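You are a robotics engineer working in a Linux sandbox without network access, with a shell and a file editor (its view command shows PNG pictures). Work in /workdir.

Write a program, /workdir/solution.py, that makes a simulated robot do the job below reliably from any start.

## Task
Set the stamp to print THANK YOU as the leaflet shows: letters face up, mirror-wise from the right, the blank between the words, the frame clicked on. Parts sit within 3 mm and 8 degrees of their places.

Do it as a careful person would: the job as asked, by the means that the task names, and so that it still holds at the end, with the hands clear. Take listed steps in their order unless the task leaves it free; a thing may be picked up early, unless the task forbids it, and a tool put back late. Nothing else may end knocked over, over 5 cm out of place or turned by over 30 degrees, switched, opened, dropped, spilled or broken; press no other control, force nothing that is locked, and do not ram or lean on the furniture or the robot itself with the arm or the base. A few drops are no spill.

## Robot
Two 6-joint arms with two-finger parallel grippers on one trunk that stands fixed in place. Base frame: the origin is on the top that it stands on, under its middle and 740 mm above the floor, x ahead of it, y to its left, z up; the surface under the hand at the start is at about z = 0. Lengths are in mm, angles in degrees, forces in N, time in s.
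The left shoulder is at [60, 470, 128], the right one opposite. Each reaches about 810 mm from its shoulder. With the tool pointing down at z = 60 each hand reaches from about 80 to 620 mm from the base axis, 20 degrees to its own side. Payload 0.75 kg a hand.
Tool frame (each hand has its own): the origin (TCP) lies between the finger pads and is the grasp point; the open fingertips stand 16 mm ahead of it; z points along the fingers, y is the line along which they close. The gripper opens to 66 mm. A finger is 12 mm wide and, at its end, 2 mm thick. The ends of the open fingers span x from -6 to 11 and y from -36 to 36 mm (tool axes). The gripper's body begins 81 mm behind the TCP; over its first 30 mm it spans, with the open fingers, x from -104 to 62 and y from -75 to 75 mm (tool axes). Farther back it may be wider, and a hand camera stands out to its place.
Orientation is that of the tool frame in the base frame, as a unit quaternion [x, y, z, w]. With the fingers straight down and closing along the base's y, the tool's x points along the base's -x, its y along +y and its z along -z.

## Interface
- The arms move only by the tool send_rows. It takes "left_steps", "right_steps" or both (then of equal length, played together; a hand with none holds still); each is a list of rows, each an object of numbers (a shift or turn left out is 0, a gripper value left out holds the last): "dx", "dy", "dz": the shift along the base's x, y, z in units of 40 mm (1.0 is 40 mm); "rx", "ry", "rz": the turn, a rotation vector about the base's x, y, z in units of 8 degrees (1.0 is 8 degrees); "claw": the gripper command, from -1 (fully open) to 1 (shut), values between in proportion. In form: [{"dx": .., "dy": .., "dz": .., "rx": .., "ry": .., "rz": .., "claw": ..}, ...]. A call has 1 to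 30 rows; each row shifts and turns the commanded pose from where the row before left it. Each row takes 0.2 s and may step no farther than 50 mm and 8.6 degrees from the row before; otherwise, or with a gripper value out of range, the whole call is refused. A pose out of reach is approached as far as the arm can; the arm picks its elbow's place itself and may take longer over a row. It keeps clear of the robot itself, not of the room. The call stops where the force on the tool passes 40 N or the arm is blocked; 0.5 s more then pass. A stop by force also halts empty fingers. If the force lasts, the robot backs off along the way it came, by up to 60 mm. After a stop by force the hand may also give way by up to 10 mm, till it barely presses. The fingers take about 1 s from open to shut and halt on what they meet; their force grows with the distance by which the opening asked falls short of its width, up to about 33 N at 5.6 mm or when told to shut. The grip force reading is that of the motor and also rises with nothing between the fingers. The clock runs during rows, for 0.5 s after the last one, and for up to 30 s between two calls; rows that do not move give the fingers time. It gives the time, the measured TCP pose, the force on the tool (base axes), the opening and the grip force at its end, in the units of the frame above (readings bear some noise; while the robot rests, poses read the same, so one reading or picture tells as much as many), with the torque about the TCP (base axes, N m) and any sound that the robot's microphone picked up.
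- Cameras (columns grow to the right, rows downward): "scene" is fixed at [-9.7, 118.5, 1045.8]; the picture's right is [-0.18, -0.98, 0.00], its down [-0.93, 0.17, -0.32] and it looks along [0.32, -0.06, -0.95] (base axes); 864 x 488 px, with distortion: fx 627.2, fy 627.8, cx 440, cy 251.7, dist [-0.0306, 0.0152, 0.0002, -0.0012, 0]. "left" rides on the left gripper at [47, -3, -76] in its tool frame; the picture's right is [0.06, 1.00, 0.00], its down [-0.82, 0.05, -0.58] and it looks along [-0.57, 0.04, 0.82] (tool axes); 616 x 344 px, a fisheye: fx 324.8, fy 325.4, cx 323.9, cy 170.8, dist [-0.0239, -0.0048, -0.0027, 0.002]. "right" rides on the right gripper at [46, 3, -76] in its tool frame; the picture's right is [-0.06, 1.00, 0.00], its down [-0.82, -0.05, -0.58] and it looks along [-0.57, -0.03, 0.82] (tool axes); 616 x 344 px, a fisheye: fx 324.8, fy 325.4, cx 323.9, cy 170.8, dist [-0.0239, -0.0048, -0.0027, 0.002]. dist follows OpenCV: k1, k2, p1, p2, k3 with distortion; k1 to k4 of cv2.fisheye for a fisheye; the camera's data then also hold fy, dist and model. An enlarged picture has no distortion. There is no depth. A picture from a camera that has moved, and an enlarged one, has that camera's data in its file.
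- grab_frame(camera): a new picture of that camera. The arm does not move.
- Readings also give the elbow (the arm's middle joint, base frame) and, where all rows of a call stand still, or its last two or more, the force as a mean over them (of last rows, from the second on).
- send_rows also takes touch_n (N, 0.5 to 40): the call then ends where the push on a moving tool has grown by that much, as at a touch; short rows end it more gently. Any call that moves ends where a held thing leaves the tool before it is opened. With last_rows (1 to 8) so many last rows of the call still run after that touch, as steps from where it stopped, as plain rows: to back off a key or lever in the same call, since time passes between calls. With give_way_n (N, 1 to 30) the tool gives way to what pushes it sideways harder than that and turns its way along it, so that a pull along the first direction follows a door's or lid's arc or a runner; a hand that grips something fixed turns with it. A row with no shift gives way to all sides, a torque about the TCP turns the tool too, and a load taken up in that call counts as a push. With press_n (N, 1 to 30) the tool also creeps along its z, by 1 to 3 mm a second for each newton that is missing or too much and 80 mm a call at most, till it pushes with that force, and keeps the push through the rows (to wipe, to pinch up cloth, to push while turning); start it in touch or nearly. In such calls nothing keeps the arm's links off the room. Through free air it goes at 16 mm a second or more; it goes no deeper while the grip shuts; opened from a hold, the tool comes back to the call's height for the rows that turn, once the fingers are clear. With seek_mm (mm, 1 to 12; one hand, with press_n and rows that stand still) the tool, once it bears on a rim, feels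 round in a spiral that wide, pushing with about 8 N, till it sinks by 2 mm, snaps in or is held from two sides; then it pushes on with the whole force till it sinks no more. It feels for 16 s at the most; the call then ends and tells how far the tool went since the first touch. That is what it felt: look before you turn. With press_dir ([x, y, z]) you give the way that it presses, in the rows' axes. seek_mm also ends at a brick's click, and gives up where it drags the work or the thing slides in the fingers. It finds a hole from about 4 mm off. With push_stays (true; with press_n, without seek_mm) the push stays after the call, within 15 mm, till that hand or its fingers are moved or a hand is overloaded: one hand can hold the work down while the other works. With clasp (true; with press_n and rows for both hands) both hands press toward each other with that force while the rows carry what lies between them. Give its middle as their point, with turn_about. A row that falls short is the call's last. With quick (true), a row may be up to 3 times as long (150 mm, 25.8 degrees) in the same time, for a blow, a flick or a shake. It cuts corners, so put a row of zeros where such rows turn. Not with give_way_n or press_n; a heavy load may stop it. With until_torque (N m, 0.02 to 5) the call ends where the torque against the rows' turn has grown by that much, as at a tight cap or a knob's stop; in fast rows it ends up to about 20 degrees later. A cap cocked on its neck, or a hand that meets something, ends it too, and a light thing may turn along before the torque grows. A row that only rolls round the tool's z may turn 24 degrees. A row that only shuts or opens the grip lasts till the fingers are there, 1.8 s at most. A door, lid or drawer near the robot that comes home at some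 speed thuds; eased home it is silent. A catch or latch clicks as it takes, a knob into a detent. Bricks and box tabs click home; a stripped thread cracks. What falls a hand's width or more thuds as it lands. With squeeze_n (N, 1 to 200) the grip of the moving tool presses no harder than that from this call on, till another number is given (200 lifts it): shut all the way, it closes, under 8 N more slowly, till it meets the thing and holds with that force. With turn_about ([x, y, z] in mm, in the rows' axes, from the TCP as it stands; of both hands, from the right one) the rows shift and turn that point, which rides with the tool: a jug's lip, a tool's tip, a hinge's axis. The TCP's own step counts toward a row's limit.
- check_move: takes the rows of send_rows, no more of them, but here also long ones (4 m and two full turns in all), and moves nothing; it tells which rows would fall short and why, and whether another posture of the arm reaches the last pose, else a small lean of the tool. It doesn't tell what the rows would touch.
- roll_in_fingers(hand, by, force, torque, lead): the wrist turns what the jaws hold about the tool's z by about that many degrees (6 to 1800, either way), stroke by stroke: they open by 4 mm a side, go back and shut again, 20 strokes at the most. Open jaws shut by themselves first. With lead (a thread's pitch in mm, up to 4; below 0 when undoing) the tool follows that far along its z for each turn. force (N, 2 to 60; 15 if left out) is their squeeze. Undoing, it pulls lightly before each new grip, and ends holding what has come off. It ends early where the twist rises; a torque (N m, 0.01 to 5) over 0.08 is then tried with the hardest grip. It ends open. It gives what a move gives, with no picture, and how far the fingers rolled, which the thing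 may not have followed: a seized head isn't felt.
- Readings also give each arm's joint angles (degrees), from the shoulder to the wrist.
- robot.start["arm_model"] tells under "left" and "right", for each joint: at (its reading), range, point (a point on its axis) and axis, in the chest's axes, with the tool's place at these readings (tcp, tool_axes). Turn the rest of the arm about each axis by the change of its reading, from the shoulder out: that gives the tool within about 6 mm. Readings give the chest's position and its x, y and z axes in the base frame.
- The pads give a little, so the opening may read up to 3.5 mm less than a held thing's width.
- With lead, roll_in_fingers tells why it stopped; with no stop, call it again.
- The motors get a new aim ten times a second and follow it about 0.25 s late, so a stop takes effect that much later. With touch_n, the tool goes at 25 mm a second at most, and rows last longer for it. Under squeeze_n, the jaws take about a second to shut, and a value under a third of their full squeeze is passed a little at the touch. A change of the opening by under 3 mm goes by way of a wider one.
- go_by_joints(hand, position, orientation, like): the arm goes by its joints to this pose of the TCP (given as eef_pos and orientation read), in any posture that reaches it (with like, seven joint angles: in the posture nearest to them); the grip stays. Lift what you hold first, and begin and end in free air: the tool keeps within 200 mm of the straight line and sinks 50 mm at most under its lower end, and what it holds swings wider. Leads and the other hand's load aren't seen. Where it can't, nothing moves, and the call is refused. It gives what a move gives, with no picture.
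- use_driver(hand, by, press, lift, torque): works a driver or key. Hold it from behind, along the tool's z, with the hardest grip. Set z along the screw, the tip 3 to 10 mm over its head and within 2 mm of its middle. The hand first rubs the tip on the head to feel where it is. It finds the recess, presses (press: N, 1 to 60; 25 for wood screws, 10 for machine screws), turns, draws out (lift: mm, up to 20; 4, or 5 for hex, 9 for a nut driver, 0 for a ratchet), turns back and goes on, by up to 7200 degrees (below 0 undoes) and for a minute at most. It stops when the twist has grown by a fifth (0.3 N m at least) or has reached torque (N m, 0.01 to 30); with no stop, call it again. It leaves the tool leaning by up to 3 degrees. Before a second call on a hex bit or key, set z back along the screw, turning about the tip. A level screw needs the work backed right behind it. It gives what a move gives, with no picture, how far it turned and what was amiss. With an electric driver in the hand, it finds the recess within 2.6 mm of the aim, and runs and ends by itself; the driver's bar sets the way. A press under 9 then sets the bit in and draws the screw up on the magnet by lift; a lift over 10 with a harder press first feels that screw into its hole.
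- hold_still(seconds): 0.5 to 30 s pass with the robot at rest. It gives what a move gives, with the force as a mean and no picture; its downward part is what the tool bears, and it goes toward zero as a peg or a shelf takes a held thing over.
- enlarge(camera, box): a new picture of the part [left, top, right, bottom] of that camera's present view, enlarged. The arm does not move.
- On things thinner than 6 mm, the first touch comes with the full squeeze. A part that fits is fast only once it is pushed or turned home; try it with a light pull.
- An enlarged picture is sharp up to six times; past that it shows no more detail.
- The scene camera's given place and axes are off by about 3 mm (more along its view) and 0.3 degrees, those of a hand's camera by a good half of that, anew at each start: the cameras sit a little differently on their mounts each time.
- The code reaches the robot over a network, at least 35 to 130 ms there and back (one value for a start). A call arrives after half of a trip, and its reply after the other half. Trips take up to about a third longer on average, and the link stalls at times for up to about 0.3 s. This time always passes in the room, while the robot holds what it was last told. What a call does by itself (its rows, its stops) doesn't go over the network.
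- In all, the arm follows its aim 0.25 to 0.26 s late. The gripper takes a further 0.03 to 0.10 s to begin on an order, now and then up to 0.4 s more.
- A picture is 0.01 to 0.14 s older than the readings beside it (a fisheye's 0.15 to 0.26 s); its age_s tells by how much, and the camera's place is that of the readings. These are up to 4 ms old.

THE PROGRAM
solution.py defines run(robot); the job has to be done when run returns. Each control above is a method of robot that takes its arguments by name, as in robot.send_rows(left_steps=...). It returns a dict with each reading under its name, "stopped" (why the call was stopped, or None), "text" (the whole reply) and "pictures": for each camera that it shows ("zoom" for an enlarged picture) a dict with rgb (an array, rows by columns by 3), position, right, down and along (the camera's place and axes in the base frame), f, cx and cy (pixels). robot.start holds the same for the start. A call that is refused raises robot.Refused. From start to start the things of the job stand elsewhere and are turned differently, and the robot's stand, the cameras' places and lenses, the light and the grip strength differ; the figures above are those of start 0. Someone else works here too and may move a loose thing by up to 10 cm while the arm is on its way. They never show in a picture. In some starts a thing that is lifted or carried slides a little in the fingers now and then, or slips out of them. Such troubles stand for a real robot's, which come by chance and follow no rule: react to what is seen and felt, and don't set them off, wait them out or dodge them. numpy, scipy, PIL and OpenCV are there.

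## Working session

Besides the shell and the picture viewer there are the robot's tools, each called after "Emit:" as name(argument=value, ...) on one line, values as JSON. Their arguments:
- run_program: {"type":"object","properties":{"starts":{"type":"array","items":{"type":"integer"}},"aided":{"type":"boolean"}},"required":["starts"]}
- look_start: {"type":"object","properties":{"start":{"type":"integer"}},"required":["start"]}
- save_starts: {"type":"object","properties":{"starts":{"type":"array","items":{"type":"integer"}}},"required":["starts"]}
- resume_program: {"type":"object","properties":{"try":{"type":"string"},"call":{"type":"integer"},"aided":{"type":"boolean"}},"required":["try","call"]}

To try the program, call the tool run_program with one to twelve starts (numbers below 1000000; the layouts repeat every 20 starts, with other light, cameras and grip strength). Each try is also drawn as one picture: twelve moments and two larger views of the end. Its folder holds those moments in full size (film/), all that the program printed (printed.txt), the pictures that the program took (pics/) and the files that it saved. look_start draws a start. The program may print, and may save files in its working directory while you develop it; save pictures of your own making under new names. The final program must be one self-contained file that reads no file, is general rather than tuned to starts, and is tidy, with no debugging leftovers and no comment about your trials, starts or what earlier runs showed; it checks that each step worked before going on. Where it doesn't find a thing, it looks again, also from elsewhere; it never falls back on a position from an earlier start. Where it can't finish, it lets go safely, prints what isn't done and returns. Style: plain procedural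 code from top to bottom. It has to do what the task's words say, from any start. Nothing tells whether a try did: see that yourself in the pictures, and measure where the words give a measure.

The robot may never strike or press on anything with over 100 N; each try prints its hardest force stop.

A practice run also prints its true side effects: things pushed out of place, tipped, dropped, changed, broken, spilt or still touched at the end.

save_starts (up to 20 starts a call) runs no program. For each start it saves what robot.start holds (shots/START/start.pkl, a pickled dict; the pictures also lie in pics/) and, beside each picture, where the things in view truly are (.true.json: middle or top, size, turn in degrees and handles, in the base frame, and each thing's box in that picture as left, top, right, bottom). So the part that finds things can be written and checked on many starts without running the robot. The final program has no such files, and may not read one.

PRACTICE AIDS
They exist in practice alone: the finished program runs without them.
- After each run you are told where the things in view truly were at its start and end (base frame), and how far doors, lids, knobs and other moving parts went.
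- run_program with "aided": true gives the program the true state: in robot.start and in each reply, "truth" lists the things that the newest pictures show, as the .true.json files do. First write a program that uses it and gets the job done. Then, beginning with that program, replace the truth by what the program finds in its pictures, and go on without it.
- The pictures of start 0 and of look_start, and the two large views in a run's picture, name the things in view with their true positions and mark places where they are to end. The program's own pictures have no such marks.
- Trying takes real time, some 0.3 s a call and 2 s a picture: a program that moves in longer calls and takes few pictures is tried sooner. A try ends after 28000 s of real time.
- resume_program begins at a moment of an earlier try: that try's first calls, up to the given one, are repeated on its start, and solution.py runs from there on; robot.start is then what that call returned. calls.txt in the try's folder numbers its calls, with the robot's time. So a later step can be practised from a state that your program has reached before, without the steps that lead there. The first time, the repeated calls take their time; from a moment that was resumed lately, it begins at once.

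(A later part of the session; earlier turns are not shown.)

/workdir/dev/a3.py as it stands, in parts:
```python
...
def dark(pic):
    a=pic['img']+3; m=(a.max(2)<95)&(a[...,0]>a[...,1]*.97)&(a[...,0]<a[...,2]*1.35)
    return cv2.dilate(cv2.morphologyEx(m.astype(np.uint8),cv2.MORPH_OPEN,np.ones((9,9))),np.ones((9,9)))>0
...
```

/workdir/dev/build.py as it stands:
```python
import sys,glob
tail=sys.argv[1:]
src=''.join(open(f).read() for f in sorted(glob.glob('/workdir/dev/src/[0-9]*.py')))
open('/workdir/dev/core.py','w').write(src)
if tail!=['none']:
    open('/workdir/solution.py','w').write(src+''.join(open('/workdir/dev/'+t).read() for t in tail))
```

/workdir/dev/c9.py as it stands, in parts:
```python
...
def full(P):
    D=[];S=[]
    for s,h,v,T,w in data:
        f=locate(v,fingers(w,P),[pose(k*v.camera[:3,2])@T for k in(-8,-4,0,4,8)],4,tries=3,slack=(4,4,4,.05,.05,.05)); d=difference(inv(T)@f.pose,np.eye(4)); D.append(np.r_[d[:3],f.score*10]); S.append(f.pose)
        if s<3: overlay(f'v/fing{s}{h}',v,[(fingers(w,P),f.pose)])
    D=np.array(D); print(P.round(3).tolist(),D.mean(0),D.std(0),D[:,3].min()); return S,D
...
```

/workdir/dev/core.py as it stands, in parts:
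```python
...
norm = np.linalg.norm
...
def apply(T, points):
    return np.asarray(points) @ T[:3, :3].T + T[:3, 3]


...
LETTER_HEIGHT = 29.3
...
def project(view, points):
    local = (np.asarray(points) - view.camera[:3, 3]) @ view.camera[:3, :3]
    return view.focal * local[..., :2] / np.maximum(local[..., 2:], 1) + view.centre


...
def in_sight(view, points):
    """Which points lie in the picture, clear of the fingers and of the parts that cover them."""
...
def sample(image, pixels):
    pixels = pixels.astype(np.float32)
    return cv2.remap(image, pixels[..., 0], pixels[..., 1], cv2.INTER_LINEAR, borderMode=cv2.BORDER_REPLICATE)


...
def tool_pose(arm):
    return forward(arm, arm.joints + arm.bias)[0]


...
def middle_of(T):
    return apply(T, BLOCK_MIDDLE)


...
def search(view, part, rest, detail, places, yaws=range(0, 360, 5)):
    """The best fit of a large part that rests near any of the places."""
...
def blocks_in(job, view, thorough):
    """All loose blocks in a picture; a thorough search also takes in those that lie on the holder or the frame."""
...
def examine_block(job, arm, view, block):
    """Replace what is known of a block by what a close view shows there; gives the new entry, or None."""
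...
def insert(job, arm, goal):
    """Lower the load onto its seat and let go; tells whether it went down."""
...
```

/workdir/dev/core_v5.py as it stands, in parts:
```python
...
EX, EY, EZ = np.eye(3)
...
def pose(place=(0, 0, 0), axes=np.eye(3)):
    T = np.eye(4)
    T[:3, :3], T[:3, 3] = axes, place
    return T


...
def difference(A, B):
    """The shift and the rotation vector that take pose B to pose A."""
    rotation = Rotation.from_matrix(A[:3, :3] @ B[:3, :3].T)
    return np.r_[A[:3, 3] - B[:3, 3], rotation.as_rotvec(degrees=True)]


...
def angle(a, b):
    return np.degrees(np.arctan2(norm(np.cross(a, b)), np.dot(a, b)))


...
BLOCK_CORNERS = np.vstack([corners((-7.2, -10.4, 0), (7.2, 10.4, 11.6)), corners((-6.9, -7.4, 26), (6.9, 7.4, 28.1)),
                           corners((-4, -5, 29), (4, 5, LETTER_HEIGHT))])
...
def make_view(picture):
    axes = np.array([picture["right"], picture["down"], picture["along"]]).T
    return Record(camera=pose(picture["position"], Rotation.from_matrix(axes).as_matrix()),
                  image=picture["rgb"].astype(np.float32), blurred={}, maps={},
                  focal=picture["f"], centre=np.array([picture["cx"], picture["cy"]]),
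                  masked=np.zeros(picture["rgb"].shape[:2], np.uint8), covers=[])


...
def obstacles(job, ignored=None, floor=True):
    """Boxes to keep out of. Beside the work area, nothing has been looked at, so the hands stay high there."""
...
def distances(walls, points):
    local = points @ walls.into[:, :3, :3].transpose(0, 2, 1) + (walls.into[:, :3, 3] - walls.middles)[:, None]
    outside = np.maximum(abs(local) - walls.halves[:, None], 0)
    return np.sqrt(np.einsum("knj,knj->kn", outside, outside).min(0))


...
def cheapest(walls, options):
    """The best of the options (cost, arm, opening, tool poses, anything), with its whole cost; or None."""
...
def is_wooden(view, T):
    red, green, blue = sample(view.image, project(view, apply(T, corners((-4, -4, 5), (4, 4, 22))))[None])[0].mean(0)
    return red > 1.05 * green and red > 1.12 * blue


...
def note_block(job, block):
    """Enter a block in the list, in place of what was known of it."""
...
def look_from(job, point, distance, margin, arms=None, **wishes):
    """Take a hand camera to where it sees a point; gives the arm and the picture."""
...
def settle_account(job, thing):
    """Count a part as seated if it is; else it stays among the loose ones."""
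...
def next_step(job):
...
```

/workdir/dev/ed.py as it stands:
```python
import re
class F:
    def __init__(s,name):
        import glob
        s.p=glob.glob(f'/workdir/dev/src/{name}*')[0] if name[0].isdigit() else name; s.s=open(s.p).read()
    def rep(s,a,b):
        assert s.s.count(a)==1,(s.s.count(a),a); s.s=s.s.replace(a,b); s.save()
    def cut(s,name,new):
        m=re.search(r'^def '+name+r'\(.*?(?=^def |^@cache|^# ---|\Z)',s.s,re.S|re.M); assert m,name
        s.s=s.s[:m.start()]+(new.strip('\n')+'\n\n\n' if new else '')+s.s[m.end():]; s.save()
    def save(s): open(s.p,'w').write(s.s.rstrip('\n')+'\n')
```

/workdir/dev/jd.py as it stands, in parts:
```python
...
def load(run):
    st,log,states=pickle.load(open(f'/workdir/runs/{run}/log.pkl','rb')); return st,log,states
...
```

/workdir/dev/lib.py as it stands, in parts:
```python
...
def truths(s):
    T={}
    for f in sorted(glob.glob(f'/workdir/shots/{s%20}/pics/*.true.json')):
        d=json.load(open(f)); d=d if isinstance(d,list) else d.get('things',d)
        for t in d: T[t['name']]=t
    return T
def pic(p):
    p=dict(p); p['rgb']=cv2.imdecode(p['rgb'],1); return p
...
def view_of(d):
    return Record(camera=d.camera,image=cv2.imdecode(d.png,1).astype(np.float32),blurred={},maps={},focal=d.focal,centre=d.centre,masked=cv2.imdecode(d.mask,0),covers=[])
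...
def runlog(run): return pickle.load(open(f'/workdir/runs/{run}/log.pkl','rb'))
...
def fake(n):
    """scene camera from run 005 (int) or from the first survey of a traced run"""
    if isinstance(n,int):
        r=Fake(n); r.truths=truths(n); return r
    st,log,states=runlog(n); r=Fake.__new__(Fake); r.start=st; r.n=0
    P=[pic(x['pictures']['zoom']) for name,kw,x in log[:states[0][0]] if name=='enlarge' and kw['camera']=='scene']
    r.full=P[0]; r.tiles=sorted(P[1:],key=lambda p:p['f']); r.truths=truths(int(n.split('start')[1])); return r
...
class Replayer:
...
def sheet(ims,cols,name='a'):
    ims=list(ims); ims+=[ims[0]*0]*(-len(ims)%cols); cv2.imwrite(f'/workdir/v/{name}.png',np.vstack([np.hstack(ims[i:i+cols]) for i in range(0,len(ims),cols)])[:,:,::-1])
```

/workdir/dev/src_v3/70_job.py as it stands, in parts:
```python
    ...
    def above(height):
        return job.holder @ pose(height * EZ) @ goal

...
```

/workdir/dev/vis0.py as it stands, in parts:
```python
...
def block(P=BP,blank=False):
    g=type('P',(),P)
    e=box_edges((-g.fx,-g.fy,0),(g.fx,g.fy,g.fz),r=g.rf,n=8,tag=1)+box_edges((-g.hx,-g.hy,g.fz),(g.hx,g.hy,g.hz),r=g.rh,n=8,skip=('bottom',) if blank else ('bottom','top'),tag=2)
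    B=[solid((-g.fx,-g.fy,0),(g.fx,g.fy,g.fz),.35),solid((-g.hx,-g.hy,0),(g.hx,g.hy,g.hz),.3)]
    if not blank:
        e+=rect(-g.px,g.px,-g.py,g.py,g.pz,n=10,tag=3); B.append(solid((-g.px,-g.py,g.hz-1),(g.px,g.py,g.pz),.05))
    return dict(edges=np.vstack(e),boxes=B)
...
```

```bash
cd /workdir; export OMP_NUM_THREADS=1 OPENBLAS_NUM_THREADS=1; python - <<'E'
import sys; sys.path.insert(0,'dev')
from lib import *
st,log,states=runlog('013_start39')
print([(i+1,kw['box']) for i,(n,kw,r) in enumerate(log[:70]) if n=='enlarge' and kw['camera']=='scene'])
ims=[pic(log[i-1][2]['pictures']['zoom'])['rgb'] for i in (7,55)]
ims=[cv2.resize(im,(864,486)) for im in ims]
for f in ('o173_exam','o175_search'):
    im=cv2.imread(f'runs/013_start39/{f}.jpg')[:,:,::-1]; c=np.zeros((486,864,3),np.uint8); c[:,:486]=cv2.resize(im,(486,486)); ims.append(c)
sheet(ims,2)
for k,t in truths(39).items():
    if 'block' in k: print(k,t['centre'],t.get('tilt'))
E
```

```text
[(5, [0, 0, 864, 488]), (6, [277, 156, 558, 407]), (7, [0, 0, 864, 488]), (8, [359, 203, 466, 303]), (9, [391, 215, 507, 329]), (10, [232, 152, 416, 256]), (11, [232, 230, 416, 333]), (12, [232, 307, 416, 411]), (13, [232, 384, 416, 488]), (14, [333, 152, 517, 256]), (15, [333, 230, 517, 333]), (16, [333, 307, 517, 411]), (17, [333, 384, 517, 488]), (18, [435, 152, 618, 256]), (19, [435, 230, 618, 333]), (20, [435, 307, 618, 411]), (21, [435, 384, 618, 488]), (55, [0, 0, 864, 488]), (56, [232, 152, 416, 256]), (57, [232, 230, 416, 333]), (58, [232, 307, 416, 411]), (59, [232, 384, 416, 488]), (60, [333, 152, 517, 256]), (61, [333, 230, 517, 333]), (62, [333, 307, 517, 411]), (63, [333, 384, 517, 488]), (64, [435, 152, 618, 256]), (65, [435, 230, 618, 333]), (66, [435, 307, 618, 411]), (67, [435, 384, 618, 488])]
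letter t block [208.0, -47.0, 15.0] 0
letter h block [125.0, 220.0, 15.0] 0
letter a block [375.0, -171.0, 24.0] 0
letter n block [196.0, 133.0, 7.0] 90
letter k block [434.0, 27.0, 24.0] 0
blank spacer block [418.0, 305.0, 7.0] 90
letter y block [427.0, 245.0, 24.0] 0
letter o block [451.0, -146.0, 24.0] 0
letter u block [338.0, 321.0, 15.0] 0
letter s block [275.0, 235.0, 24.0] 0
letter l block [340.0, -235.0, 24.0] 0
letter e block [275.0, -285.0, 24.0] 0
```

View /workdir/v/a.png

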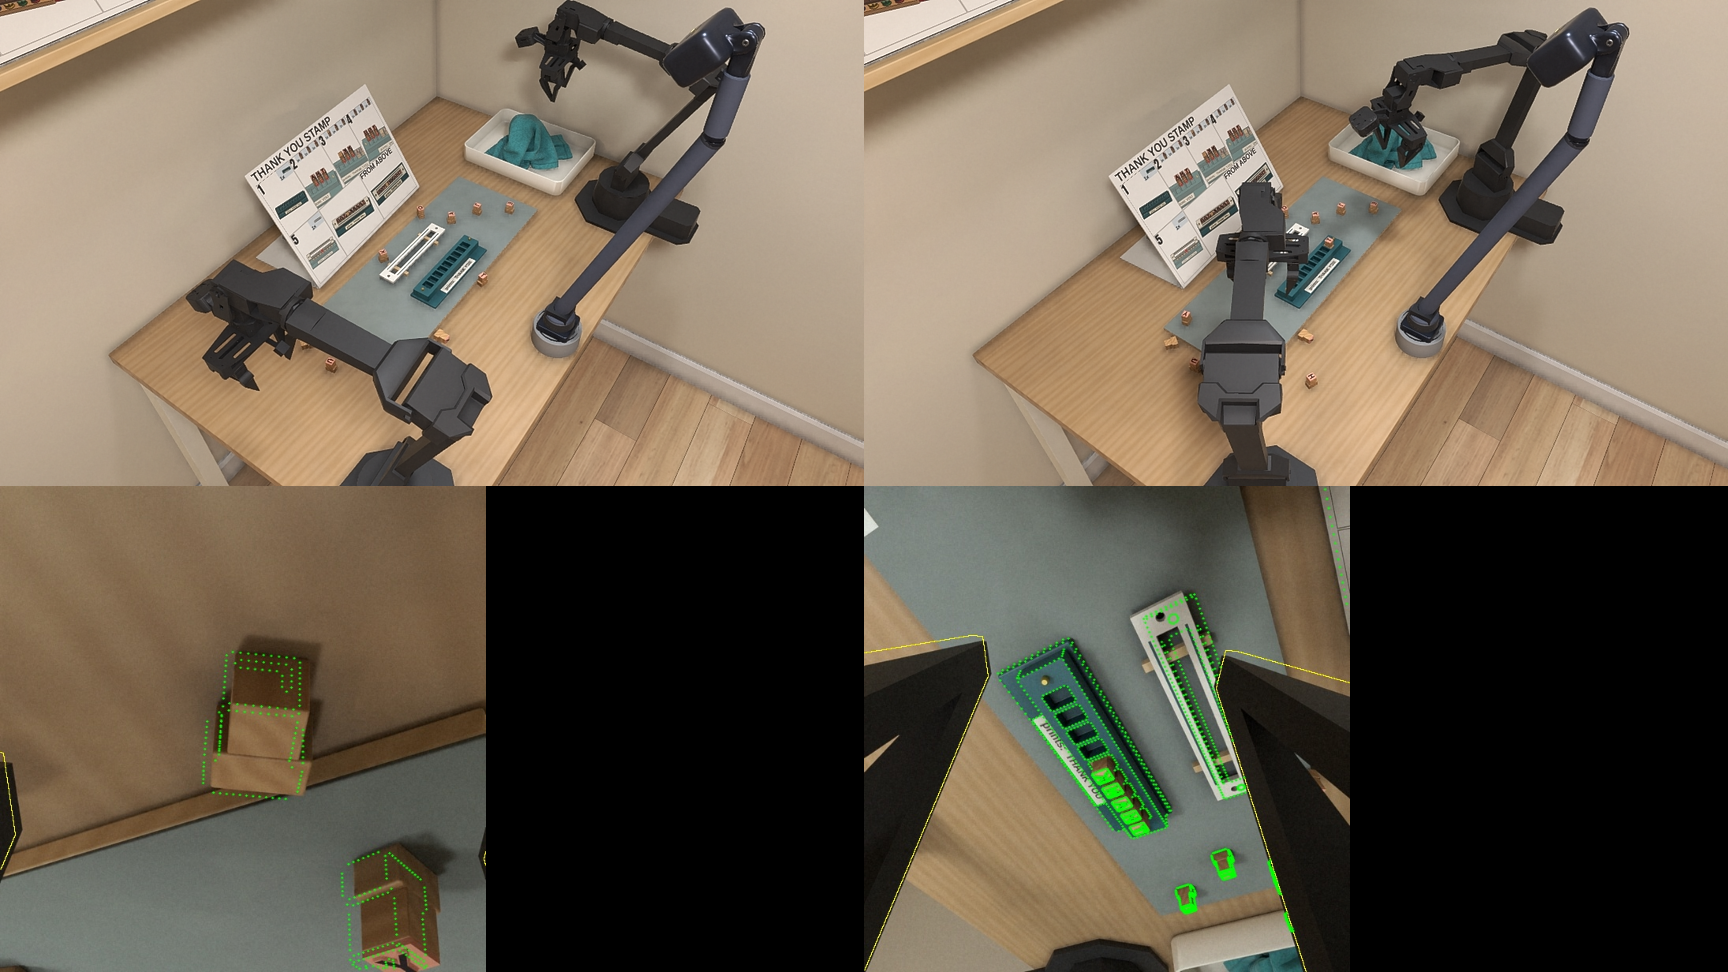

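```bash
cd /workdir; export OMP_NUM_THREADS=1 OPENBLAS_NUM_THREADS=1; cat dev/k3.py | head -40; cat dev/i3.py; cat > dev/m15.py <<'E'
"""collect inputs of examine_block and of the hand searches"""
from lib import *
import core_v5 as C, sys
def pack(v): return dict(camera=v.camera,png=cv2.imencode('.png',v.image.astype(np.uint8))[1],focal=v.focal,centre=v.centre,mask=cv2.imencode('.png',v.masked)[1])
class Got(Exception): pass
for s in sys.argv[1:]:
    run=f'013_start{s}'; st,log,states=runlog(run); out=[]
    def truth(n):
        T={}
        for nm,kw,r in log[:n]:
            for t in r.get('truth') or []: T[t['name']]=t
        return T
    def grab(kind,job,view,**more):
        n=job.robot.n; job.robot=job.scene=None
        out.append(dict(pack(view),kind=kind,n=n,run=run,job=job,truth=truth(n),**more)); raise Got()
    C.examine_block=lambda job,arm,view,block: grab('exam',job,view,arm=arm,block=block)
    C.blocks_in=lambda job,view,th: grab('search',job,view,thorough=th)
    def no(*a,**k): raise Got()
    C.survey=C.examine_frame=C.check_letters=C.press_frame=C.calibrate_arm=C.prepare=C.set_aside=no
    for (k,sv),(k2,_) in zip(states,states[1:]+[(len(log),0)]):
        job=pickle.loads(sv); job.robot=Replayer(run,k,k2); job.scene=make_view(st['pictures']['scene'])
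        try: C.next_step(job)
        except (Stop,C.Mishap,Got) as e: pass
    pickle.dump(out,open(f'/workdir/dev/exam_{run}.pkl','wb')); print(run,len(out),flush=True)
E
(python dev/m15.py 28 29 30 31 32 33 34 & python dev/m15.py 35 36 37 38 39; wait) 2>&1 | tail -20
```

```text
from lib import *
import core
np.set_printoptions(precision=2,suppress=True,linewidth=220)
D=[Record(**d) for f in sorted(glob.glob('/workdir/dev/close_*.pkl')) for d in pickle.load(open(f,'rb'))]
def right(T,d): return angle(T[:3,2],d.T[:3,2])<15 and min(angle(T[:3,0],s*d.T[:3,0]) for s in(1,-1))<15 and norm(middle_of(T)-middle_of(d.T))<13
src=open('/workdir/dev/core.py').read()
def variant(*reps):
    s=src
    for a,b in reps:
        assert s.count(a)==1,a; s=s.replace(a,b)
    g={}; exec(s,g); return Record(**g)
def evaluate(c,tag):
    R=[]
    for d in D:
        v=view_of(d); part=c.block_shape('blank' if d.name=='blank' else None)
        H=c.slide_search(v,c.block_shape(None),resting_poses(d.place),20,1.1,2)
        F=sorted([c.fit(v,part,T,FREE,2) for s,T in H[:12]],key=lambda f:-f.score)
        G=[f for f in F if right(f.pose,d)][:1]; W=[f for f in F if not right(f.pose,d) and gap_in_view(v,f.pose,d.T)<15][:2]
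        G=[c.polish(v,part,f.pose,FREE) for f in G]; W=[c.polish(v,part,f.pose,FREE) for f in W]; G+=[f for f in W if right(f.pose,d)]; W=[f for f in W if not right(f.pose,d)]
        R.append((max([f.score for f in G],default=0),max([f.score for f in W],default=0),max([f.evidence for f in G],default=0),max([f.evidence for f in W],default=0)))
    R=np.array(R); gap=R[:,0]-R[:,1]; k=np.argsort(gap)[:6]
    print(tag,'true',np.percentile(R[:,0],(2,10,50)),'false',np.percentile(R[:,1],(50,90,100)),'gap',np.percentile(gap,(3,10,25,50)),'evid gap',np.percentile(R[:,2]-R[:,3],(3,10,25,50)),' '.join(f"{D[i].run[9:]}/{D[i].n}{D[i].name[0]}:{R[i,0]:.2f}-{R[i,1]:.2f}" for i in k),flush=True)
concave=('''    if letter != "blank":
        edges += box_edges(*pad''','''    for s in (1, -1):
        edges.append(edge((-6.5, 7.52 * s, 11.65), (6.5, 7.52 * s, 11.65), s * EY, EZ))
    if letter != "blank":
        edges += box_edges(*pad''')
groove=('''    boxes = [(*foot, .55)''','''    edges += [edge((7.2 * s, -7, 11.5), (7.2 * s, 7, 11.5), s * EX, s * EX) for s in (1, -1)]
    boxes = [(*foot, .55)''')
fore=('return points, pixels, normals, weight[keep, 0]','return points, pixels, normals, (weight[:, 0] * norm(np.cross(along, sight), axis=1))[keep]')
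step=('step = max(.7, spread / 4)','step = max(.7, spread / 4, .14 * scale)')
step2=('step = max(.7, spread / 4)','step = max(.7, spread / 4, .2 * scale)')
soft=('slope ** 2 + .05 ** 2','slope ** 2 + .035 ** 2')
wide=('max(1, .15 * scale)','max(1, .22 * scale)')
if __name__=='__main__':
    for t in sys.argv[1:]: evaluate(variant(*[globals()[x] for x in t.split('+') if x!='0']),t)
from lib import *
import core
np.set_printoptions(precision=1,suppress=True,linewidth=200)
so=core.stands_out; last=[]
tf=core.true_ends
def te(view,part,f,*a):
    r=tf(view,part,f,*a); last.append('%.2f/%.2f'%(merit(r),so(view,part,r.pose))); return r
core.true_ends=te
for n in sys.argv[1:]:
    n=int(n) if n.isdigit() else n
    job=fake_job(n); t=time.time(); level_scene(job); tr=job.robot.truths; last.clear()
    survey(job,False); off=job.board[:3,3]-tr['stamp project board']['centre']
    H=tr['letter holder']; Fr=tr['retaining frame']
    h=None if job.holder is None else (apply(job.holder,(0,-8,-10))-H['centre']-off,round(wrap(heading(job.holder)-H['yaw']),1),H['tilt'],round(angle(job.holder[:3,2],EZ),1))
    fr=None if job.frame is None else apply(job.frame.pose,(0,0,-3))-Fr['centre']-off
    out=[]; left={k:v for k,v in tr.items() if 'block' in k}
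    for b in job.blocks:
        k=min(left,key=lambda k:norm(middle_of(b.pose)-left[k]['centre']-off),default=None); d=99 if k is None else norm(middle_of(b.pose)-left[k]['centre']-off)
        nm=k and ('blank' if 'blank' in k else k[7].upper())
        if d>15: out.append(f'FALSE {b.name} {middle_of(b.pose).round()} s{b.score:.2f} c{b.clarity:.1f}')
        else:
            tl=left.pop(k)['tilt']
            if b.name!=nm or b.clarity<.8 or d>5: out.append(f'{nm}:{b.name} c{b.clarity:.1f} d{d:.0f} t{tl}')
    print(n,'off',off,'holder',h,'frame',fr,last,'leaf',job.leaflet is not None,'\n    ',out,'MISSING',[k[:9] for k in left],'%.0fs'%(time.time()-t))
013_start28 9
013_start35 11
013_start29 16
013_start36 11
013_start30 13
013_start37 12
013_start31 13
013_start32 11
013_start33 17
013_start38 52
013_start34 12
013_start39 31
```

```bash
cd /workdir; export OMP_NUM_THREADS=1 OPENBLAS_NUM_THREADS=1; cat > dev/m16.py <<'E'
from lib import *
import core,sys,copy
np.set_printoptions(precision=1,suppress=True,linewidth=200)
X=[Record(**d) for f in sorted(glob.glob('/workdir/dev/exam_013*.pkl')) for d in pickle.load(open(f,'rb'))]
def tname(k): return 'blank' if 'blank' in k else k[7].upper()
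def match(d,T,tol=16):
    B={k:v for k,v in d.truth.items() if 'block' in k}
    k=min(B,key=lambda k:norm(middle_of(T)-B[k]['centre'])); return (tname(k),B[k]) if norm(middle_of(T)-B[k]['centre'])<tol else (None,None)
def colours(view,T):
    P=apply(T,list(product((-5,0,5),(-5,0,5),(3,9,15,22)))); k=in_sight(view,P)
    if k.sum()<5: return np.zeros(3)
    r,g,b=sample(view.image,project(view,P[k])[None])[0].T
    return np.array([k.mean(),((r>1.05*g)&(r>1.12*b)).mean(),((r<1.02*g)&(g>40)).mean()])
def face(view,T):
    x,y=np.meshgrid(*[np.arange(-21,22)/5]*2); f=apply(T,np.dstack([x,y,np.full(x.shape,LETTER_HEIGHT)]))
    p=sample(view.image,project(view,f))[...,0]; d,l=np.percentile(p,(8,92)); return d/l
if __name__=='__main__':
    out=[]
    for d in X[int(sys.argv[1])::2]:
        v=view_of(d); job=copy.deepcopy(d.job) if d.kind=='search' else d.job
        if d.kind=='search': found=blocks_in(job,v,d.thorough)
        else:
            try: found=[examine_block(job,d.arm,v,d.block)]
            except Mishap: found=[]; print('MISHAP',d.run,d.n)
        for b in found:
            if b is None: out.append((d.run[-2:],d.n,d.kind,match(d,d.block.pose)[0],'NOTHING')); continue
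            v2=view_of(d); 
            if d.kind=='exam': v2.camera=tool_pose(d.arm)@d.arm.mount
            v2.covers=[]
            out.append((d.run[-2:],d.n,d.kind,match(d,b.pose,22 if d.kind=='search' else 16)[0],b.name,b.clarity,b.score,b.share,colours(v2,b.pose),face(v2,b.pose),b.pose))
    pickle.dump(out,open(f'/tmp/ex{sys.argv[1]}.pkl','wb'))
E
time (python dev/m16.py 0 & python dev/m16.py 1; wait); cat > dev/m17.py <<'E'
import pickle,numpy as np
O=sorted([o for k in (0,1) for o in pickle.load(open(f'/tmp/ex{k}.pkl','rb'))],key=lambda o:o[:2])
print('nothing',[o[:2]+o[3:4] for o in O if o[4]=='NOTHING'])
O=[o for o in O if o[4]!='NOTHING']
f=lambda o:f"{o[0]}/{o[1]} {o[2][0]} true {o[3]} as {o[4]} cl{o[5]:.2f} sc{o[6]:.2f} sh{o[7]:.2f} col{o[8].round(2)} ratio{o[9]:.2f} {o[10][:3,3].round()} up{o[10][2,2]:.1f}"
print('PHANTOMS'); [print(' ',f(o)) for o in O if o[3] is None]
print('MISREAD'); [print(' ',f(o)) for o in O if o[3] and o[3]!=o[4] and (o[4] or o[2]=='exam')]
R=[o for o in O if o[3]]; print('real warm',np.sort([o[8][1] for o in R])[:12].round(2),'cool',np.sort([o[8][2] for o in R])[-8:].round(2))
print('ratio letters exam',np.sort([o[9] for o in R if o[3]==o[4]!='blank' and o[2]=='exam'])[-12:].round(2))
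print('ratio blank',np.sort([o[9] for o in R if o[3]=='blank' and o[2]=='exam']).round(2))
E
python dev/m17.py
```

```text
nothing [('33', 151, None), ('38', 85, None), ('38', 107, 'A'), ('38', 113, None), ('38', 136, None), ('38', 138, None), ('38', 144, None), ('38', 148, None), ('38', 170, None), ('38', 175, 'A'), ('38', 179, None), ('38', 183, None), ('38', 189, None), ('38', 199, None), ('38', 210, 'A'), ('38', 212, None), ('38', 214, None), ('38', 216, None), ('38', 224, None), ('38', 226, None), ('38', 228, None), ('38', 230, None), ('38', 232, None), ('38', 234, None), ('38', 262, None), ('39', 181, None), ('39', 183, None), ('39', 185, None), ('39', 195, None), ('39', 197, None), ('39', 203, None), ('39', 205, None)]
PHANTOMS
  33/149 e true None as blank cl1.00 sc0.84 sh1.00 col[1. 1. 0.] ratio0.93 [154. 252.   0.] up1.0
  38/140 e true None as L cl0.19 sc0.73 sh1.00 col[1.   0.42 0.36] ratio0.15 [366. -98.  80.] up0.9
  38/168 s true None as None cl0.00 sc0.74 sh0.38 col[0. 0. 0.] ratio0.85 [ 479. -198.   13.] up-0.2
  38/177 s true None as None cl0.00 sc0.69 sh0.35 col[0.31 1.   0.  ] ratio0.85 [ 57. 228.  13.] up-0.2
  38/177 s true None as None cl0.00 sc0.85 sh0.34 col[0. 0. 0.] ratio0.88 [175. -14.  45.] up1.0
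  38/177 s true None as None cl0.00 sc0.74 sh0.32 col[0. 0. 0.] ratio0.86 [191. -46.  71.] up-0.9
  38/177 s true None as None cl0.00 sc0.79 sh1.00 col[1.   0.75 0.14] ratio0.58 [ 375. -115.   62.] up-0.9
  38/177 s true None as E cl0.40 sc0.73 sh1.00 col[1.   0.58 0.31] ratio0.29 [374.  38.  35.] up0.1
  38/177 s true None as K cl0.25 sc0.77 sh0.61 col[1.   0.31 0.61] ratio0.36 [382.  12.  10.] up0.9
  38/185 e true None as None cl0.00 sc0.67 sh0.74 col[1.   0.64 0.33] ratio0.65 [380.  37.   9.] up1.0
  38/193 e true None as A cl0.29 sc0.70 sh0.74 col[1.   0.72 0.22] ratio0.44 [378.  37.   6.] up1.0
  38/197 e true None as None cl0.00 sc0.65 sh1.00 col[1.   0.5  0.39] ratio0.64 [380.  41.  20.] up1.0
  38/202 e true None as L cl0.20 sc0.72 sh0.78 col[1.   0.47 0.36] ratio0.40 [384.  46.   8.] up1.0
  38/208 s true None as None cl0.00 sc0.74 sh0.40 col[0. 0. 0.] ratio0.88 [ 394. -390.   13.] up-0.2
  38/208 s true None as None cl0.00 sc0.73 sh0.40 col[0. 0. 0.] ratio0.89 [ 375. -380.   13.] up-0.2
  38/208 s true None as None cl0.00 sc0.72 sh0.40 col[0. 0. 0.] ratio0.88 [ 358. -370.   13.] up-0.2
  38/208 s true None as None cl0.00 sc0.73 sh1.00 col[1.   0.56 0.42] ratio0.27 [ 365. -101.   41.] up-0.4
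  38/218 s true None as None cl0.00 sc0.84 sh0.55 col[0.33 1.   0.  ] ratio0.87 [193. 272.  13.] up-0.2
  38/218 s true None as None cl0.00 sc0.83 sh0.56 col[0.33 1.   0.  ] ratio0.86 [215. 234.  13.] up-0.2
  38/218 s true None as None cl0.00 sc0.82 sh0.49 col[0.33 1.   0.  ] ratio0.85 [244. 183.  22.] up-0.2
  38/218 s true None as None cl0.00 sc0.83 sh0.47 col[0.33 0.92 0.  ] ratio0.85 [266. 145.  22.] up-0.2
  38/218 s true None as None cl0.00 sc0.80 sh0.43 col[0.31 1.   0.  ] ratio0.85 [343.  13.  22.] up-0.2
  38/218 s true None as None cl0.00 sc0.77 sh0.43 col[0.22 0.88 0.  ] ratio0.87 [353.  -5.  22.] up-0.2
  38/218 s true None as None cl0.00 sc0.72 sh0.39 col[0. 0. 0.] ratio0.87 [ 439. -152.   22.] up-0.2
  38/218 s true None as None cl0.00 sc0.73 sh1.00 col[1. 1. 0.] ratio0.82 [243.  58.  40.] up1.0
  38/218 s true None as None cl0.00 sc0.91 sh0.46 col[0.33 1.   0.  ] ratio0.86 [376. -48.  41.] up0.6
  38/218 s true None as None cl0.00 sc0.80 sh0.51 col[0.92 0.45 0.55] ratio0.98 [399. -95.  14.] up0.5
  38/220 e true None as None cl0.00 sc0.64 sh1.00 col[1.   0.44 0.44] ratio0.48 [378. -74.  25.] up1.0
  39/175 s true None as None cl0.00 sc0.82 sh0.47 col[0.33 1.   0.  ] ratio0.82 [ 385. -425.   13.] up-0.2
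  39/175 s true None as None cl0.00 sc0.79 sh0.43 col[0.25 1.   0.  ] ratio0.84 [ 391. -302.   22.] up-0.2
  39/175 s true None as None cl0.00 sc0.78 sh0.43 col[0.25 0.89 0.  ] ratio0.79 [ 392. -275.   22.] up-0.2
  39/187 s true None as None cl0.00 sc0.74 sh0.44 col[0.33 0.92 0.  ] ratio0.83 [199. 278.   0.] up1.0
  39/187 s true None as None cl0.00 sc0.74 sh0.37 col[0.33 0.58 0.  ] ratio0.87 [273. 134.  22.] up-0.2
  39/199 s true None as None cl0.00 sc0.75 sh0.32 col[0. 0. 0.] ratio0.86 [ 287. -419.    0.] up1.0
  39/199 s true None as None cl0.00 sc0.74 sh0.30 col[0. 0. 0.] ratio0.85 [ 281. -321.    9.] up1.0
MISREAD
  29/159 e true blank as None cl0.00 sc0.92 sh0.95 col[1. 1. 0.] ratio0.04 [284. -17.  42.] up-0.0
  29/163 e true blank as None cl0.00 sc0.93 sh1.00 col[1. 1. 0.] ratio0.23 [282. -18.  44.] up0.0
  39/173 e true blank as L cl1.00 sc0.84 sh1.00 col[1. 1. 0.] ratio0.69 [410. 291.   7.] up0.0
  39/187 s true S as K cl0.23 sc0.83 sh1.00 col[1. 1. 0.] ratio0.68 [273. 239.   9.] up1.0
  39/187 s true U as blank cl0.09 sc0.81 sh1.00 col[1. 1. 0.] ratio0.85 [337. 326.   0.] up1.0
real warm [0.75 0.78 0.78 0.78 0.81 0.81 0.81 0.81 0.81 0.81 0.83 0.83] cool [0.03 0.03 0.03 0.03 0.08 0.08 0.14 0.19]
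ratio letters exam [0.24 0.24 0.24 0.24 0.25 0.25 0.26 0.26 0.27 0.3  0.32 0.8 ]
ratio blank [0.04 0.23 0.69 0.72 0.73 0.74 0.82 0.84 0.86 0.86 0.86 0.88 0.88 0.88
 0.89 0.9  0.9  0.91 0.91 0.91 0.92 0.92 0.92 0.92 0.92 0.93 0.93 0.93
 0.93 0.94]
real	2m32.740s
user	4m28.997s
sys	0m1.304s
```

```bash
cd /workdir; export OMP_NUM_THREADS=1 OPENBLAS_NUM_THREADS=1; cp dev/core_v5.py /tmp/core_v5.py; python - <<'E'
import sys; sys.path.insert(0,'dev')
from ed import F
f=F('30')
f.rep("    if dark > .72 * light:","    if dark > np.interp(sharpness, (2, 4), (.72, .55)) * light:")
f=F('50')
f.cut('is_wooden','''
def woodiness(view, T):
    """The share of a block that looks warm in colour, less the share that looks cool; the type is just dark."""
    points = apply(T, list(product((-5, 0, 5), (-5, 0, 5), (3, 9, 15, 22))))
    red, green, blue = sample(view.image, project(view, points)[None])[0].T
    warm, cool = (red > 1.05 * green) & (red > 1.12 * blue), (red < 1.02 * green) & (green > 40)
    seen = in_sight(view, points)
    return (warm[seen].sum() - cool[seen].sum()) / max(seen.sum(), 12)
''')
f.rep("        elif score > .26 and is_wooden(view, T) and in_sight(view, apply(T, BLOCK_CORNERS)).mean() > .25:","        elif score > .26 and woodiness(view, T) > .2:")
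f.rep("if block.score > least and is_wooden(view, block.pose)])","if block.score > least and woodiness(view, block.pose) > .55])")
f=F('70')
f.rep('''    if view:
        if job.leaflet is None:''','''    if view:
        view.masked = cv2.dilate(view.masked, np.ones((25, 25)))
        if job.leaflet is None:''')
f.rep('''    note_block(job, new)
    job.blocks = [other''','''    note_block(job, new)
    if new.clarity <= .8:
        new.name, new.clarity = None, 0
    job.blocks = [other''')
f.cut('inspect','''
def inspect(job, block):
    """Look at a block's letter from close by; if the block doesn't show from that side, look from above."""
    block.checked = True
    for facing in (block.pose[:3, 2], EZ)[:1 + (block.pose[2, 2] < .9)]:
        arm, view = look_from(job, middle_of(block.pose), 75, 45, facing=facing)
        seen = view and examine_block(job, arm, view, block)
        if seen:
            return settle_account(job, seen)
    if view:
        job.phantoms.append(block.pose)
''')
f.rep("    if unreadable and spares_found:\n","    if unreadable and (spares_found or job.surveyed_twice and not job.unsearched and not unchecked):\n")
f=F('45')
f.rep('''    options = []
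    for arm, yaw, pitch in product(arms, range(0, 360, 30), (-42, -28, -14, 0, 14)):''','''    walls, options = obstacles(job), []
    for arm, yaw, pitch in product(arms, range(0, 360, 30), (-42, -28, -14, 0, 14)):''')
f.rep('''        cost = 2 * max(0, angle((T @ arm.mount)[:3, 3] - point, facing) - 45) + 15 * (arm is not job.busy)
        cost += .05 * norm(difference(T, tool_pose(arm))[3:])
''','''        sight = (T @ arm.mount)[:3, 3] - point
        cost = 2 * max(0, angle(sight, facing) - 45) + 15 * (arm is not job.busy)
        cost += .05 * norm(difference(T, tool_pose(arm))[3:])
        cost += 60 * (distances(walls, point + np.outer(range(24, 100, 6), sight / norm(sight))).min() < 4)
''')
f.rep("    return cheapest(obstacles(job), options)","    return cheapest(walls, options)")
E
python dev/build.py none; time (python dev/m16.py 0 & python dev/m16.py 1; wait); python dev/m17.py
```

```text
nothing [('33', 151, None), ('38', 85, None), ('38', 107, 'A'), ('38', 113, None), ('38', 136, None), ('38', 138, None), ('38', 140, None), ('38', 144, None), ('38', 148, None), ('38', 170, None), ('38', 175, 'A'), ('38', 179, None), ('38', 183, None), ('38', 185, None), ('38', 189, None), ('38', 193, None), ('38', 197, None), ('38', 199, None), ('38', 202, None), ('38', 210, 'A'), ('38', 212, None), ('38', 214, None), ('38', 216, None), ('38', 220, None), ('38', 224, None), ('38', 226, None), ('38', 228, None), ('38', 230, None), ('38', 232, None), ('38', 234, None), ('38', 262, None), ('39', 181, None), ('39', 183, None), ('39', 185, None), ('39', 195, None), ('39', 197, None), ('39', 203, None), ('39', 205, None)]
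PHANTOMS
  33/149 e true None as blank cl1.00 sc0.84 sh1.00 col[1. 1. 0.] ratio0.93 [154. 252.   0.] up1.0
  38/177 s true None as None cl0.00 sc0.69 sh0.35 col[0.31 1.   0.  ] ratio0.85 [ 57. 228.  13.] up-0.2
  38/177 s true None as None cl0.00 sc0.79 sh1.00 col[1.   0.75 0.14] ratio0.58 [ 375. -115.   62.] up-0.9
  38/218 s true None as None cl0.00 sc0.84 sh0.55 col[0.33 1.   0.  ] ratio0.87 [193. 272.  13.] up-0.2
  38/218 s true None as None cl0.00 sc0.83 sh0.56 col[0.33 1.   0.  ] ratio0.86 [215. 234.  13.] up-0.2
  38/218 s true None as None cl0.00 sc0.82 sh0.49 col[0.33 1.   0.  ] ratio0.85 [244. 183.  22.] up-0.2
  38/218 s true None as None cl0.00 sc0.83 sh0.47 col[0.33 0.92 0.  ] ratio0.85 [266. 145.  22.] up-0.2
  38/218 s true None as None cl0.00 sc0.80 sh0.43 col[0.31 1.   0.  ] ratio0.85 [343.  13.  22.] up-0.2
  38/218 s true None as None cl0.00 sc0.77 sh0.43 col[0.22 0.88 0.  ] ratio0.87 [353.  -5.  22.] up-0.2
  38/218 s true None as None cl0.00 sc0.73 sh1.00 col[1. 1. 0.] ratio0.82 [243.  58.  40.] up1.0
  38/218 s true None as None cl0.00 sc0.91 sh0.46 col[0.33 1.   0.  ] ratio0.86 [376. -48.  41.] up0.6
  38/218 s true None as None cl0.00 sc0.80 sh0.51 col[0.92 0.45 0.55] ratio0.98 [399. -95.  14.] up0.5
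  39/175 s true None as None cl0.00 sc0.82 sh0.47 col[0.33 1.   0.  ] ratio0.82 [ 385. -425.   13.] up-0.2
  39/175 s true None as None cl0.00 sc0.79 sh0.43 col[0.25 1.   0.  ] ratio0.84 [ 391. -302.   22.] up-0.2
  39/187 s true None as None cl0.00 sc0.74 sh0.44 col[0.33 0.92 0.  ] ratio0.83 [199. 278.   0.] up1.0
  39/187 s true None as None cl0.00 sc0.74 sh0.37 col[0.33 0.58 0.  ] ratio0.87 [273. 134.  22.] up-0.2
MISREAD
  29/159 e true blank as None cl0.00 sc0.92 sh0.95 col[1. 1. 0.] ratio0.04 [284. -17.  42.] up-0.0
  29/163 e true blank as None cl0.00 sc0.93 sh1.00 col[1. 1. 0.] ratio0.23 [282. -18.  44.] up0.0
  39/187 s true S as K cl0.23 sc0.83 sh1.00 col[1. 1. 0.] ratio0.68 [273. 239.   9.] up1.0
  39/187 s true U as blank cl0.09 sc0.81 sh1.00 col[1. 1. 0.] ratio0.85 [337. 326.   0.] up1.0
real warm [0.75 0.78 0.78 0.78 0.81 0.81 0.81 0.81 0.81 0.81 0.83 0.83] cool [0.03 0.03 0.06 0.06 0.08 0.08 0.14 0.19]
ratio letters exam [0.24 0.24 0.24 0.24 0.25 0.25 0.26 0.26 0.27 0.3  0.32 0.8 ]
ratio blank [0.04 0.23 0.69 0.7  0.73 0.74 0.82 0.84 0.86 0.86 0.86 0.88 0.88 0.88
 0.89 0.9  0.9  0.91 0.91 0.91 0.92 0.92 0.92 0.92 0.92 0.93 0.93 0.93
 0.93 0.94]
real	2m11.787s
user	3m47.261s
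sys	0m1.209s
```

```bash
cd /workdir; export OMP_NUM_THREADS=1 OPENBLAS_NUM_THREADS=1; sed -i "s/for name,kw,x in log\[:states\[0\]\[0\]\]/for name,kw,x in log[:states[0][0] or states[1][0]]/; s/    if not hasattr(arm,'given_mount').*//" dev/lib.py; sed -i "s/if d.kind=='search': found=blocks_in(job,v,d.thorough)/if d.kind=='search': v.masked=cv2.dilate(v.masked,np.ones((25,25))); found=blocks_in(job,v,d.thorough)\n        elif len(sys.argv)>2: continue/" dev/m16.py; (python dev/m16.py 0 s & python dev/m16.py 1 s; wait); python dev/m17.py | head -14; ls runs | tr '\n' ' '
```

```text
nothing []
PHANTOMS
  38/177 s true None as None cl0.00 sc0.79 sh1.00 col[1.   0.75 0.14] ratio0.58 [ 375. -115.   62.] up-0.9
  38/218 s true None as None cl0.00 sc0.74 sh1.00 col[1. 1. 0.] ratio0.81 [243.  55.  61.] up-0.5
  38/218 s true None as None cl0.00 sc0.75 sh0.53 col[1.   0.81 0.19] ratio0.30 [ 386. -106.   30.] up-0.6
MISREAD
  39/187 s true S as K cl0.23 sc0.83 sh1.00 col[1. 1. 0.] ratio0.68 [273. 239.   9.] up1.0
  39/187 s true U as blank cl0.09 sc0.81 sh1.00 col[1. 1. 0.] ratio0.85 [337. 326.   0.] up1.0
real warm [1. 1. 1. 1. 1. 1. 1. 1. 1. 1. 1. 1.] cool [0. 0. 0. 0. 0. 0. 0. 0.]
ratio letters exam []
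ratio blank []
002_start3 003_start4 004_start4 005_start1 005_start11 005_start14 005_start18 005_start3 005_start7 006_start5 006_start6 007_start6 008_start6 009_start0 009_start1 009_start6 010_start0 010_start1 010_start3 010_start6 011_start1 011_start3 011_start6 012_start20 012_start21 012_start23 012_start25 012_start26 012_start27 013_start28 013_start29 013_start30 013_start31 013_start32 013_start33 013_start34 013_start35 013_start36 013_start37 013_start38 013_start39 
```

```bash
cd /workdir; export OMP_NUM_THREADS=1 OPENBLAS_NUM_THREADS=1; time (python dev/i3.py 013_start28 013_start29 013_start30 013_start31 013_start32 013_start33 > /tmp/a.txt & python dev/i3.py 013_start34 013_start35 013_start36 013_start37 013_start38 013_start39 > /tmp/b.txt; wait); cat /tmp/a.txt /tmp/b.txt | sed -E 's/ off .*leaf/ leaf/' | cut -c1-260; for s in 28 29 30 31 32 33 34 35 36 37 38 39; do awk '/= survey/{exit} /cl[0-9]/{n++} END{printf "%d ",n-1}' runs/013_start$s/log.txt; done
```

```text
013_start28 leaf True 
     ['blank:blank c0.6 d2 t0'] MISSING ['letter l '] 55s
013_start29 leaf True 
     ['blank:blank c0.6 d1 t0'] MISSING [] 46s
013_start30 leaf True 
     ['A:None c0.0 d1 t90', 'blank:blank c0.6 d1 t0'] MISSING [] 48s
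013_start31 leaf True 
     ['O:None c0.0 d1 t90', 'blank:None c0.0 d1 t90'] MISSING [] 35s
013_start32 leaf True 
     ['blank:blank c0.6 d1 t0'] MISSING [] 42s
013_start33 leaf True 
     ['FALSE None [274. -78.  16.] s0.74 c0.0', 'K:K c0.5 d1 t90', 'blank:blank c0.6 d1 t0'] MISSING [] 53s
013_start34 leaf True 
     ['blank:blank c0.6 d1 t0', 'H:None c0.0 d2 t90'] MISSING [] 51s
013_start35 leaf True 
     ['blank:blank c0.6 d1 t0', 'O:None c0.0 d0 t100'] MISSING [] 42s
013_start36 leaf True 
     ['blank:blank c0.6 d2 t0', 'O:O c1.0 d6 t0'] MISSING [] 47s
013_start37 leaf True 
     ['blank:blank c0.7 d1 t0', 'U:U c1.0 d11 t0'] MISSING [] 46s
013_start38 leaf True 
     ['blank:blank c0.6 d1 t0', 'A:None c0.0 d1 t90'] MISSING [] 48s
013_start39 leaf True 
     ['N:N c0.5 d0 t90'] MISSING ['letter h ', 'blank spa', 'letter y ', 'letter u ', 'letter s '] 39s
11 12 12 12 12 15 12 12 12 12 13 7 
real	4m40.740s
user	9m4.557s
sys	0m3.674s
```

```bash
cd /workdir; cat > dev/lint.py <<'E'
import ast,re,collections
src=open('/workdir/dev/core.py').read(); tree=ast.parse(src)
for i,l in enumerate(src.split('\n'),1):
    if len(l)>120: print('long',i,len(l),l.strip()[:70])
loads=collections.Counter(n.id for n in ast.walk(tree) if isinstance(n,ast.Name) and isinstance(n.ctx,ast.Load))
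for n in tree.body:
    names=[n.name] if isinstance(n,ast.FunctionDef) else [t.id for t in ast.walk(n) if isinstance(t,ast.Name) and isinstance(t.ctx,ast.Store)] if isinstance(n,ast.Assign) else [a.asname or a.name for a in n.names] if isinstance(n,(ast.Import,ast.ImportFrom)) else []
    for x in names:
        if not loads[x] and x!='run': print('unused',x)
import builtins
G={n.name for n in tree.body if isinstance(n,(ast.FunctionDef,ast.ClassDef))}|{t.id for n in tree.body if isinstance(n,ast.Assign) for t in ast.walk(n) if isinstance(t,ast.Name)}|{a.asname or a.name for n in tree.body if isinstance(n,(ast.Import,ast.ImportFrom)) for a in n.names}|set(dir(builtins))
for f in tree.body:
    if isinstance(f,ast.FunctionDef):
        st={n.id for n in ast.walk(f) if isinstance(n,ast.Name) and isinstance(n.ctx,ast.Store)}|{a.arg for a in ast.walk(f) if isinstance(a,ast.arg)}|{n.name for n in ast.walk(f) if isinstance(n,(ast.FunctionDef,ast.ExceptHandler)) and n is not f}
        ld={n.id for n in ast.walk(f) if isinstance(n,ast.Name) and isinstance(n.ctx,ast.Load)}
        for x in st-ld-{'_',None}: print('unused local',f.name,x)
        for x in ld-st-G: print('undefined',f.name,x)
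attrs=collections.Counter(n.attr for n in ast.walk(tree) if isinstance(n,ast.Attribute) and isinstance(n.ctx,ast.Load))
for n in ast.walk(tree):
    if isinstance(n,ast.Call) and getattr(n.func,'id','')=='Record':
        for k in n.keywords:
            if k.arg and not attrs[k.arg]: print('unused field',k.arg)
if re.search(r'[^\n]\n\n?(def |@cache|# ---)',re.sub(r'@cache\n','@cache ',src)): print([m.group(0) for m in re.finditer(r'[^\n]{0,30}[^\n]\n\n?(def |@cache|# ---)[^\n]{0,20}',re.sub(r'@cache\n','@cache ',src))])
print('triple blank',[m.start() for m in re.finditer(r'\n{4}',src)], len(src.split('\n')),'lines')
E
python dev/lint.py
```

```text
long 114 121 "S": [[(-4.01, 2.96), (-2.98, 4.79), (-1.54, 5.46), (0, 5.61), (1.75, 
long 117 123 (-3.7, -.51), (-2.05, .61), (1.03, 1.48), (1.85, 2.55), (1.44, 3.57), 
long 264 121 for back, across, side, out in product((0, 4, 8, 13, 19, 26, 34, 43, 5
long 629 123 take_reading(arm, job.robot.go_by_joints(hand=arm.hand, position=spot[
long 1087 121 """From -1 to 1 for each pair of points across a large part's border: 
unused local search_further part
unused local search_further arm
unused local search_further T
unused local find_load job
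['------------------------- poses\n\ndef pose(place=(0, 0, 0)', 'oduct(*zip(low, high))), float)\n# -----------------------', '    return shape(edges)\n# -----------------------', 'clarity > .15 else (None, T, 0)\n# -----------------------', '-------- looking with the hands\n\ndef look_from(job, point', '------------ handling the parts\n\ndef grasp(job, arm, thin']
triple blank [] 1837 lines
```

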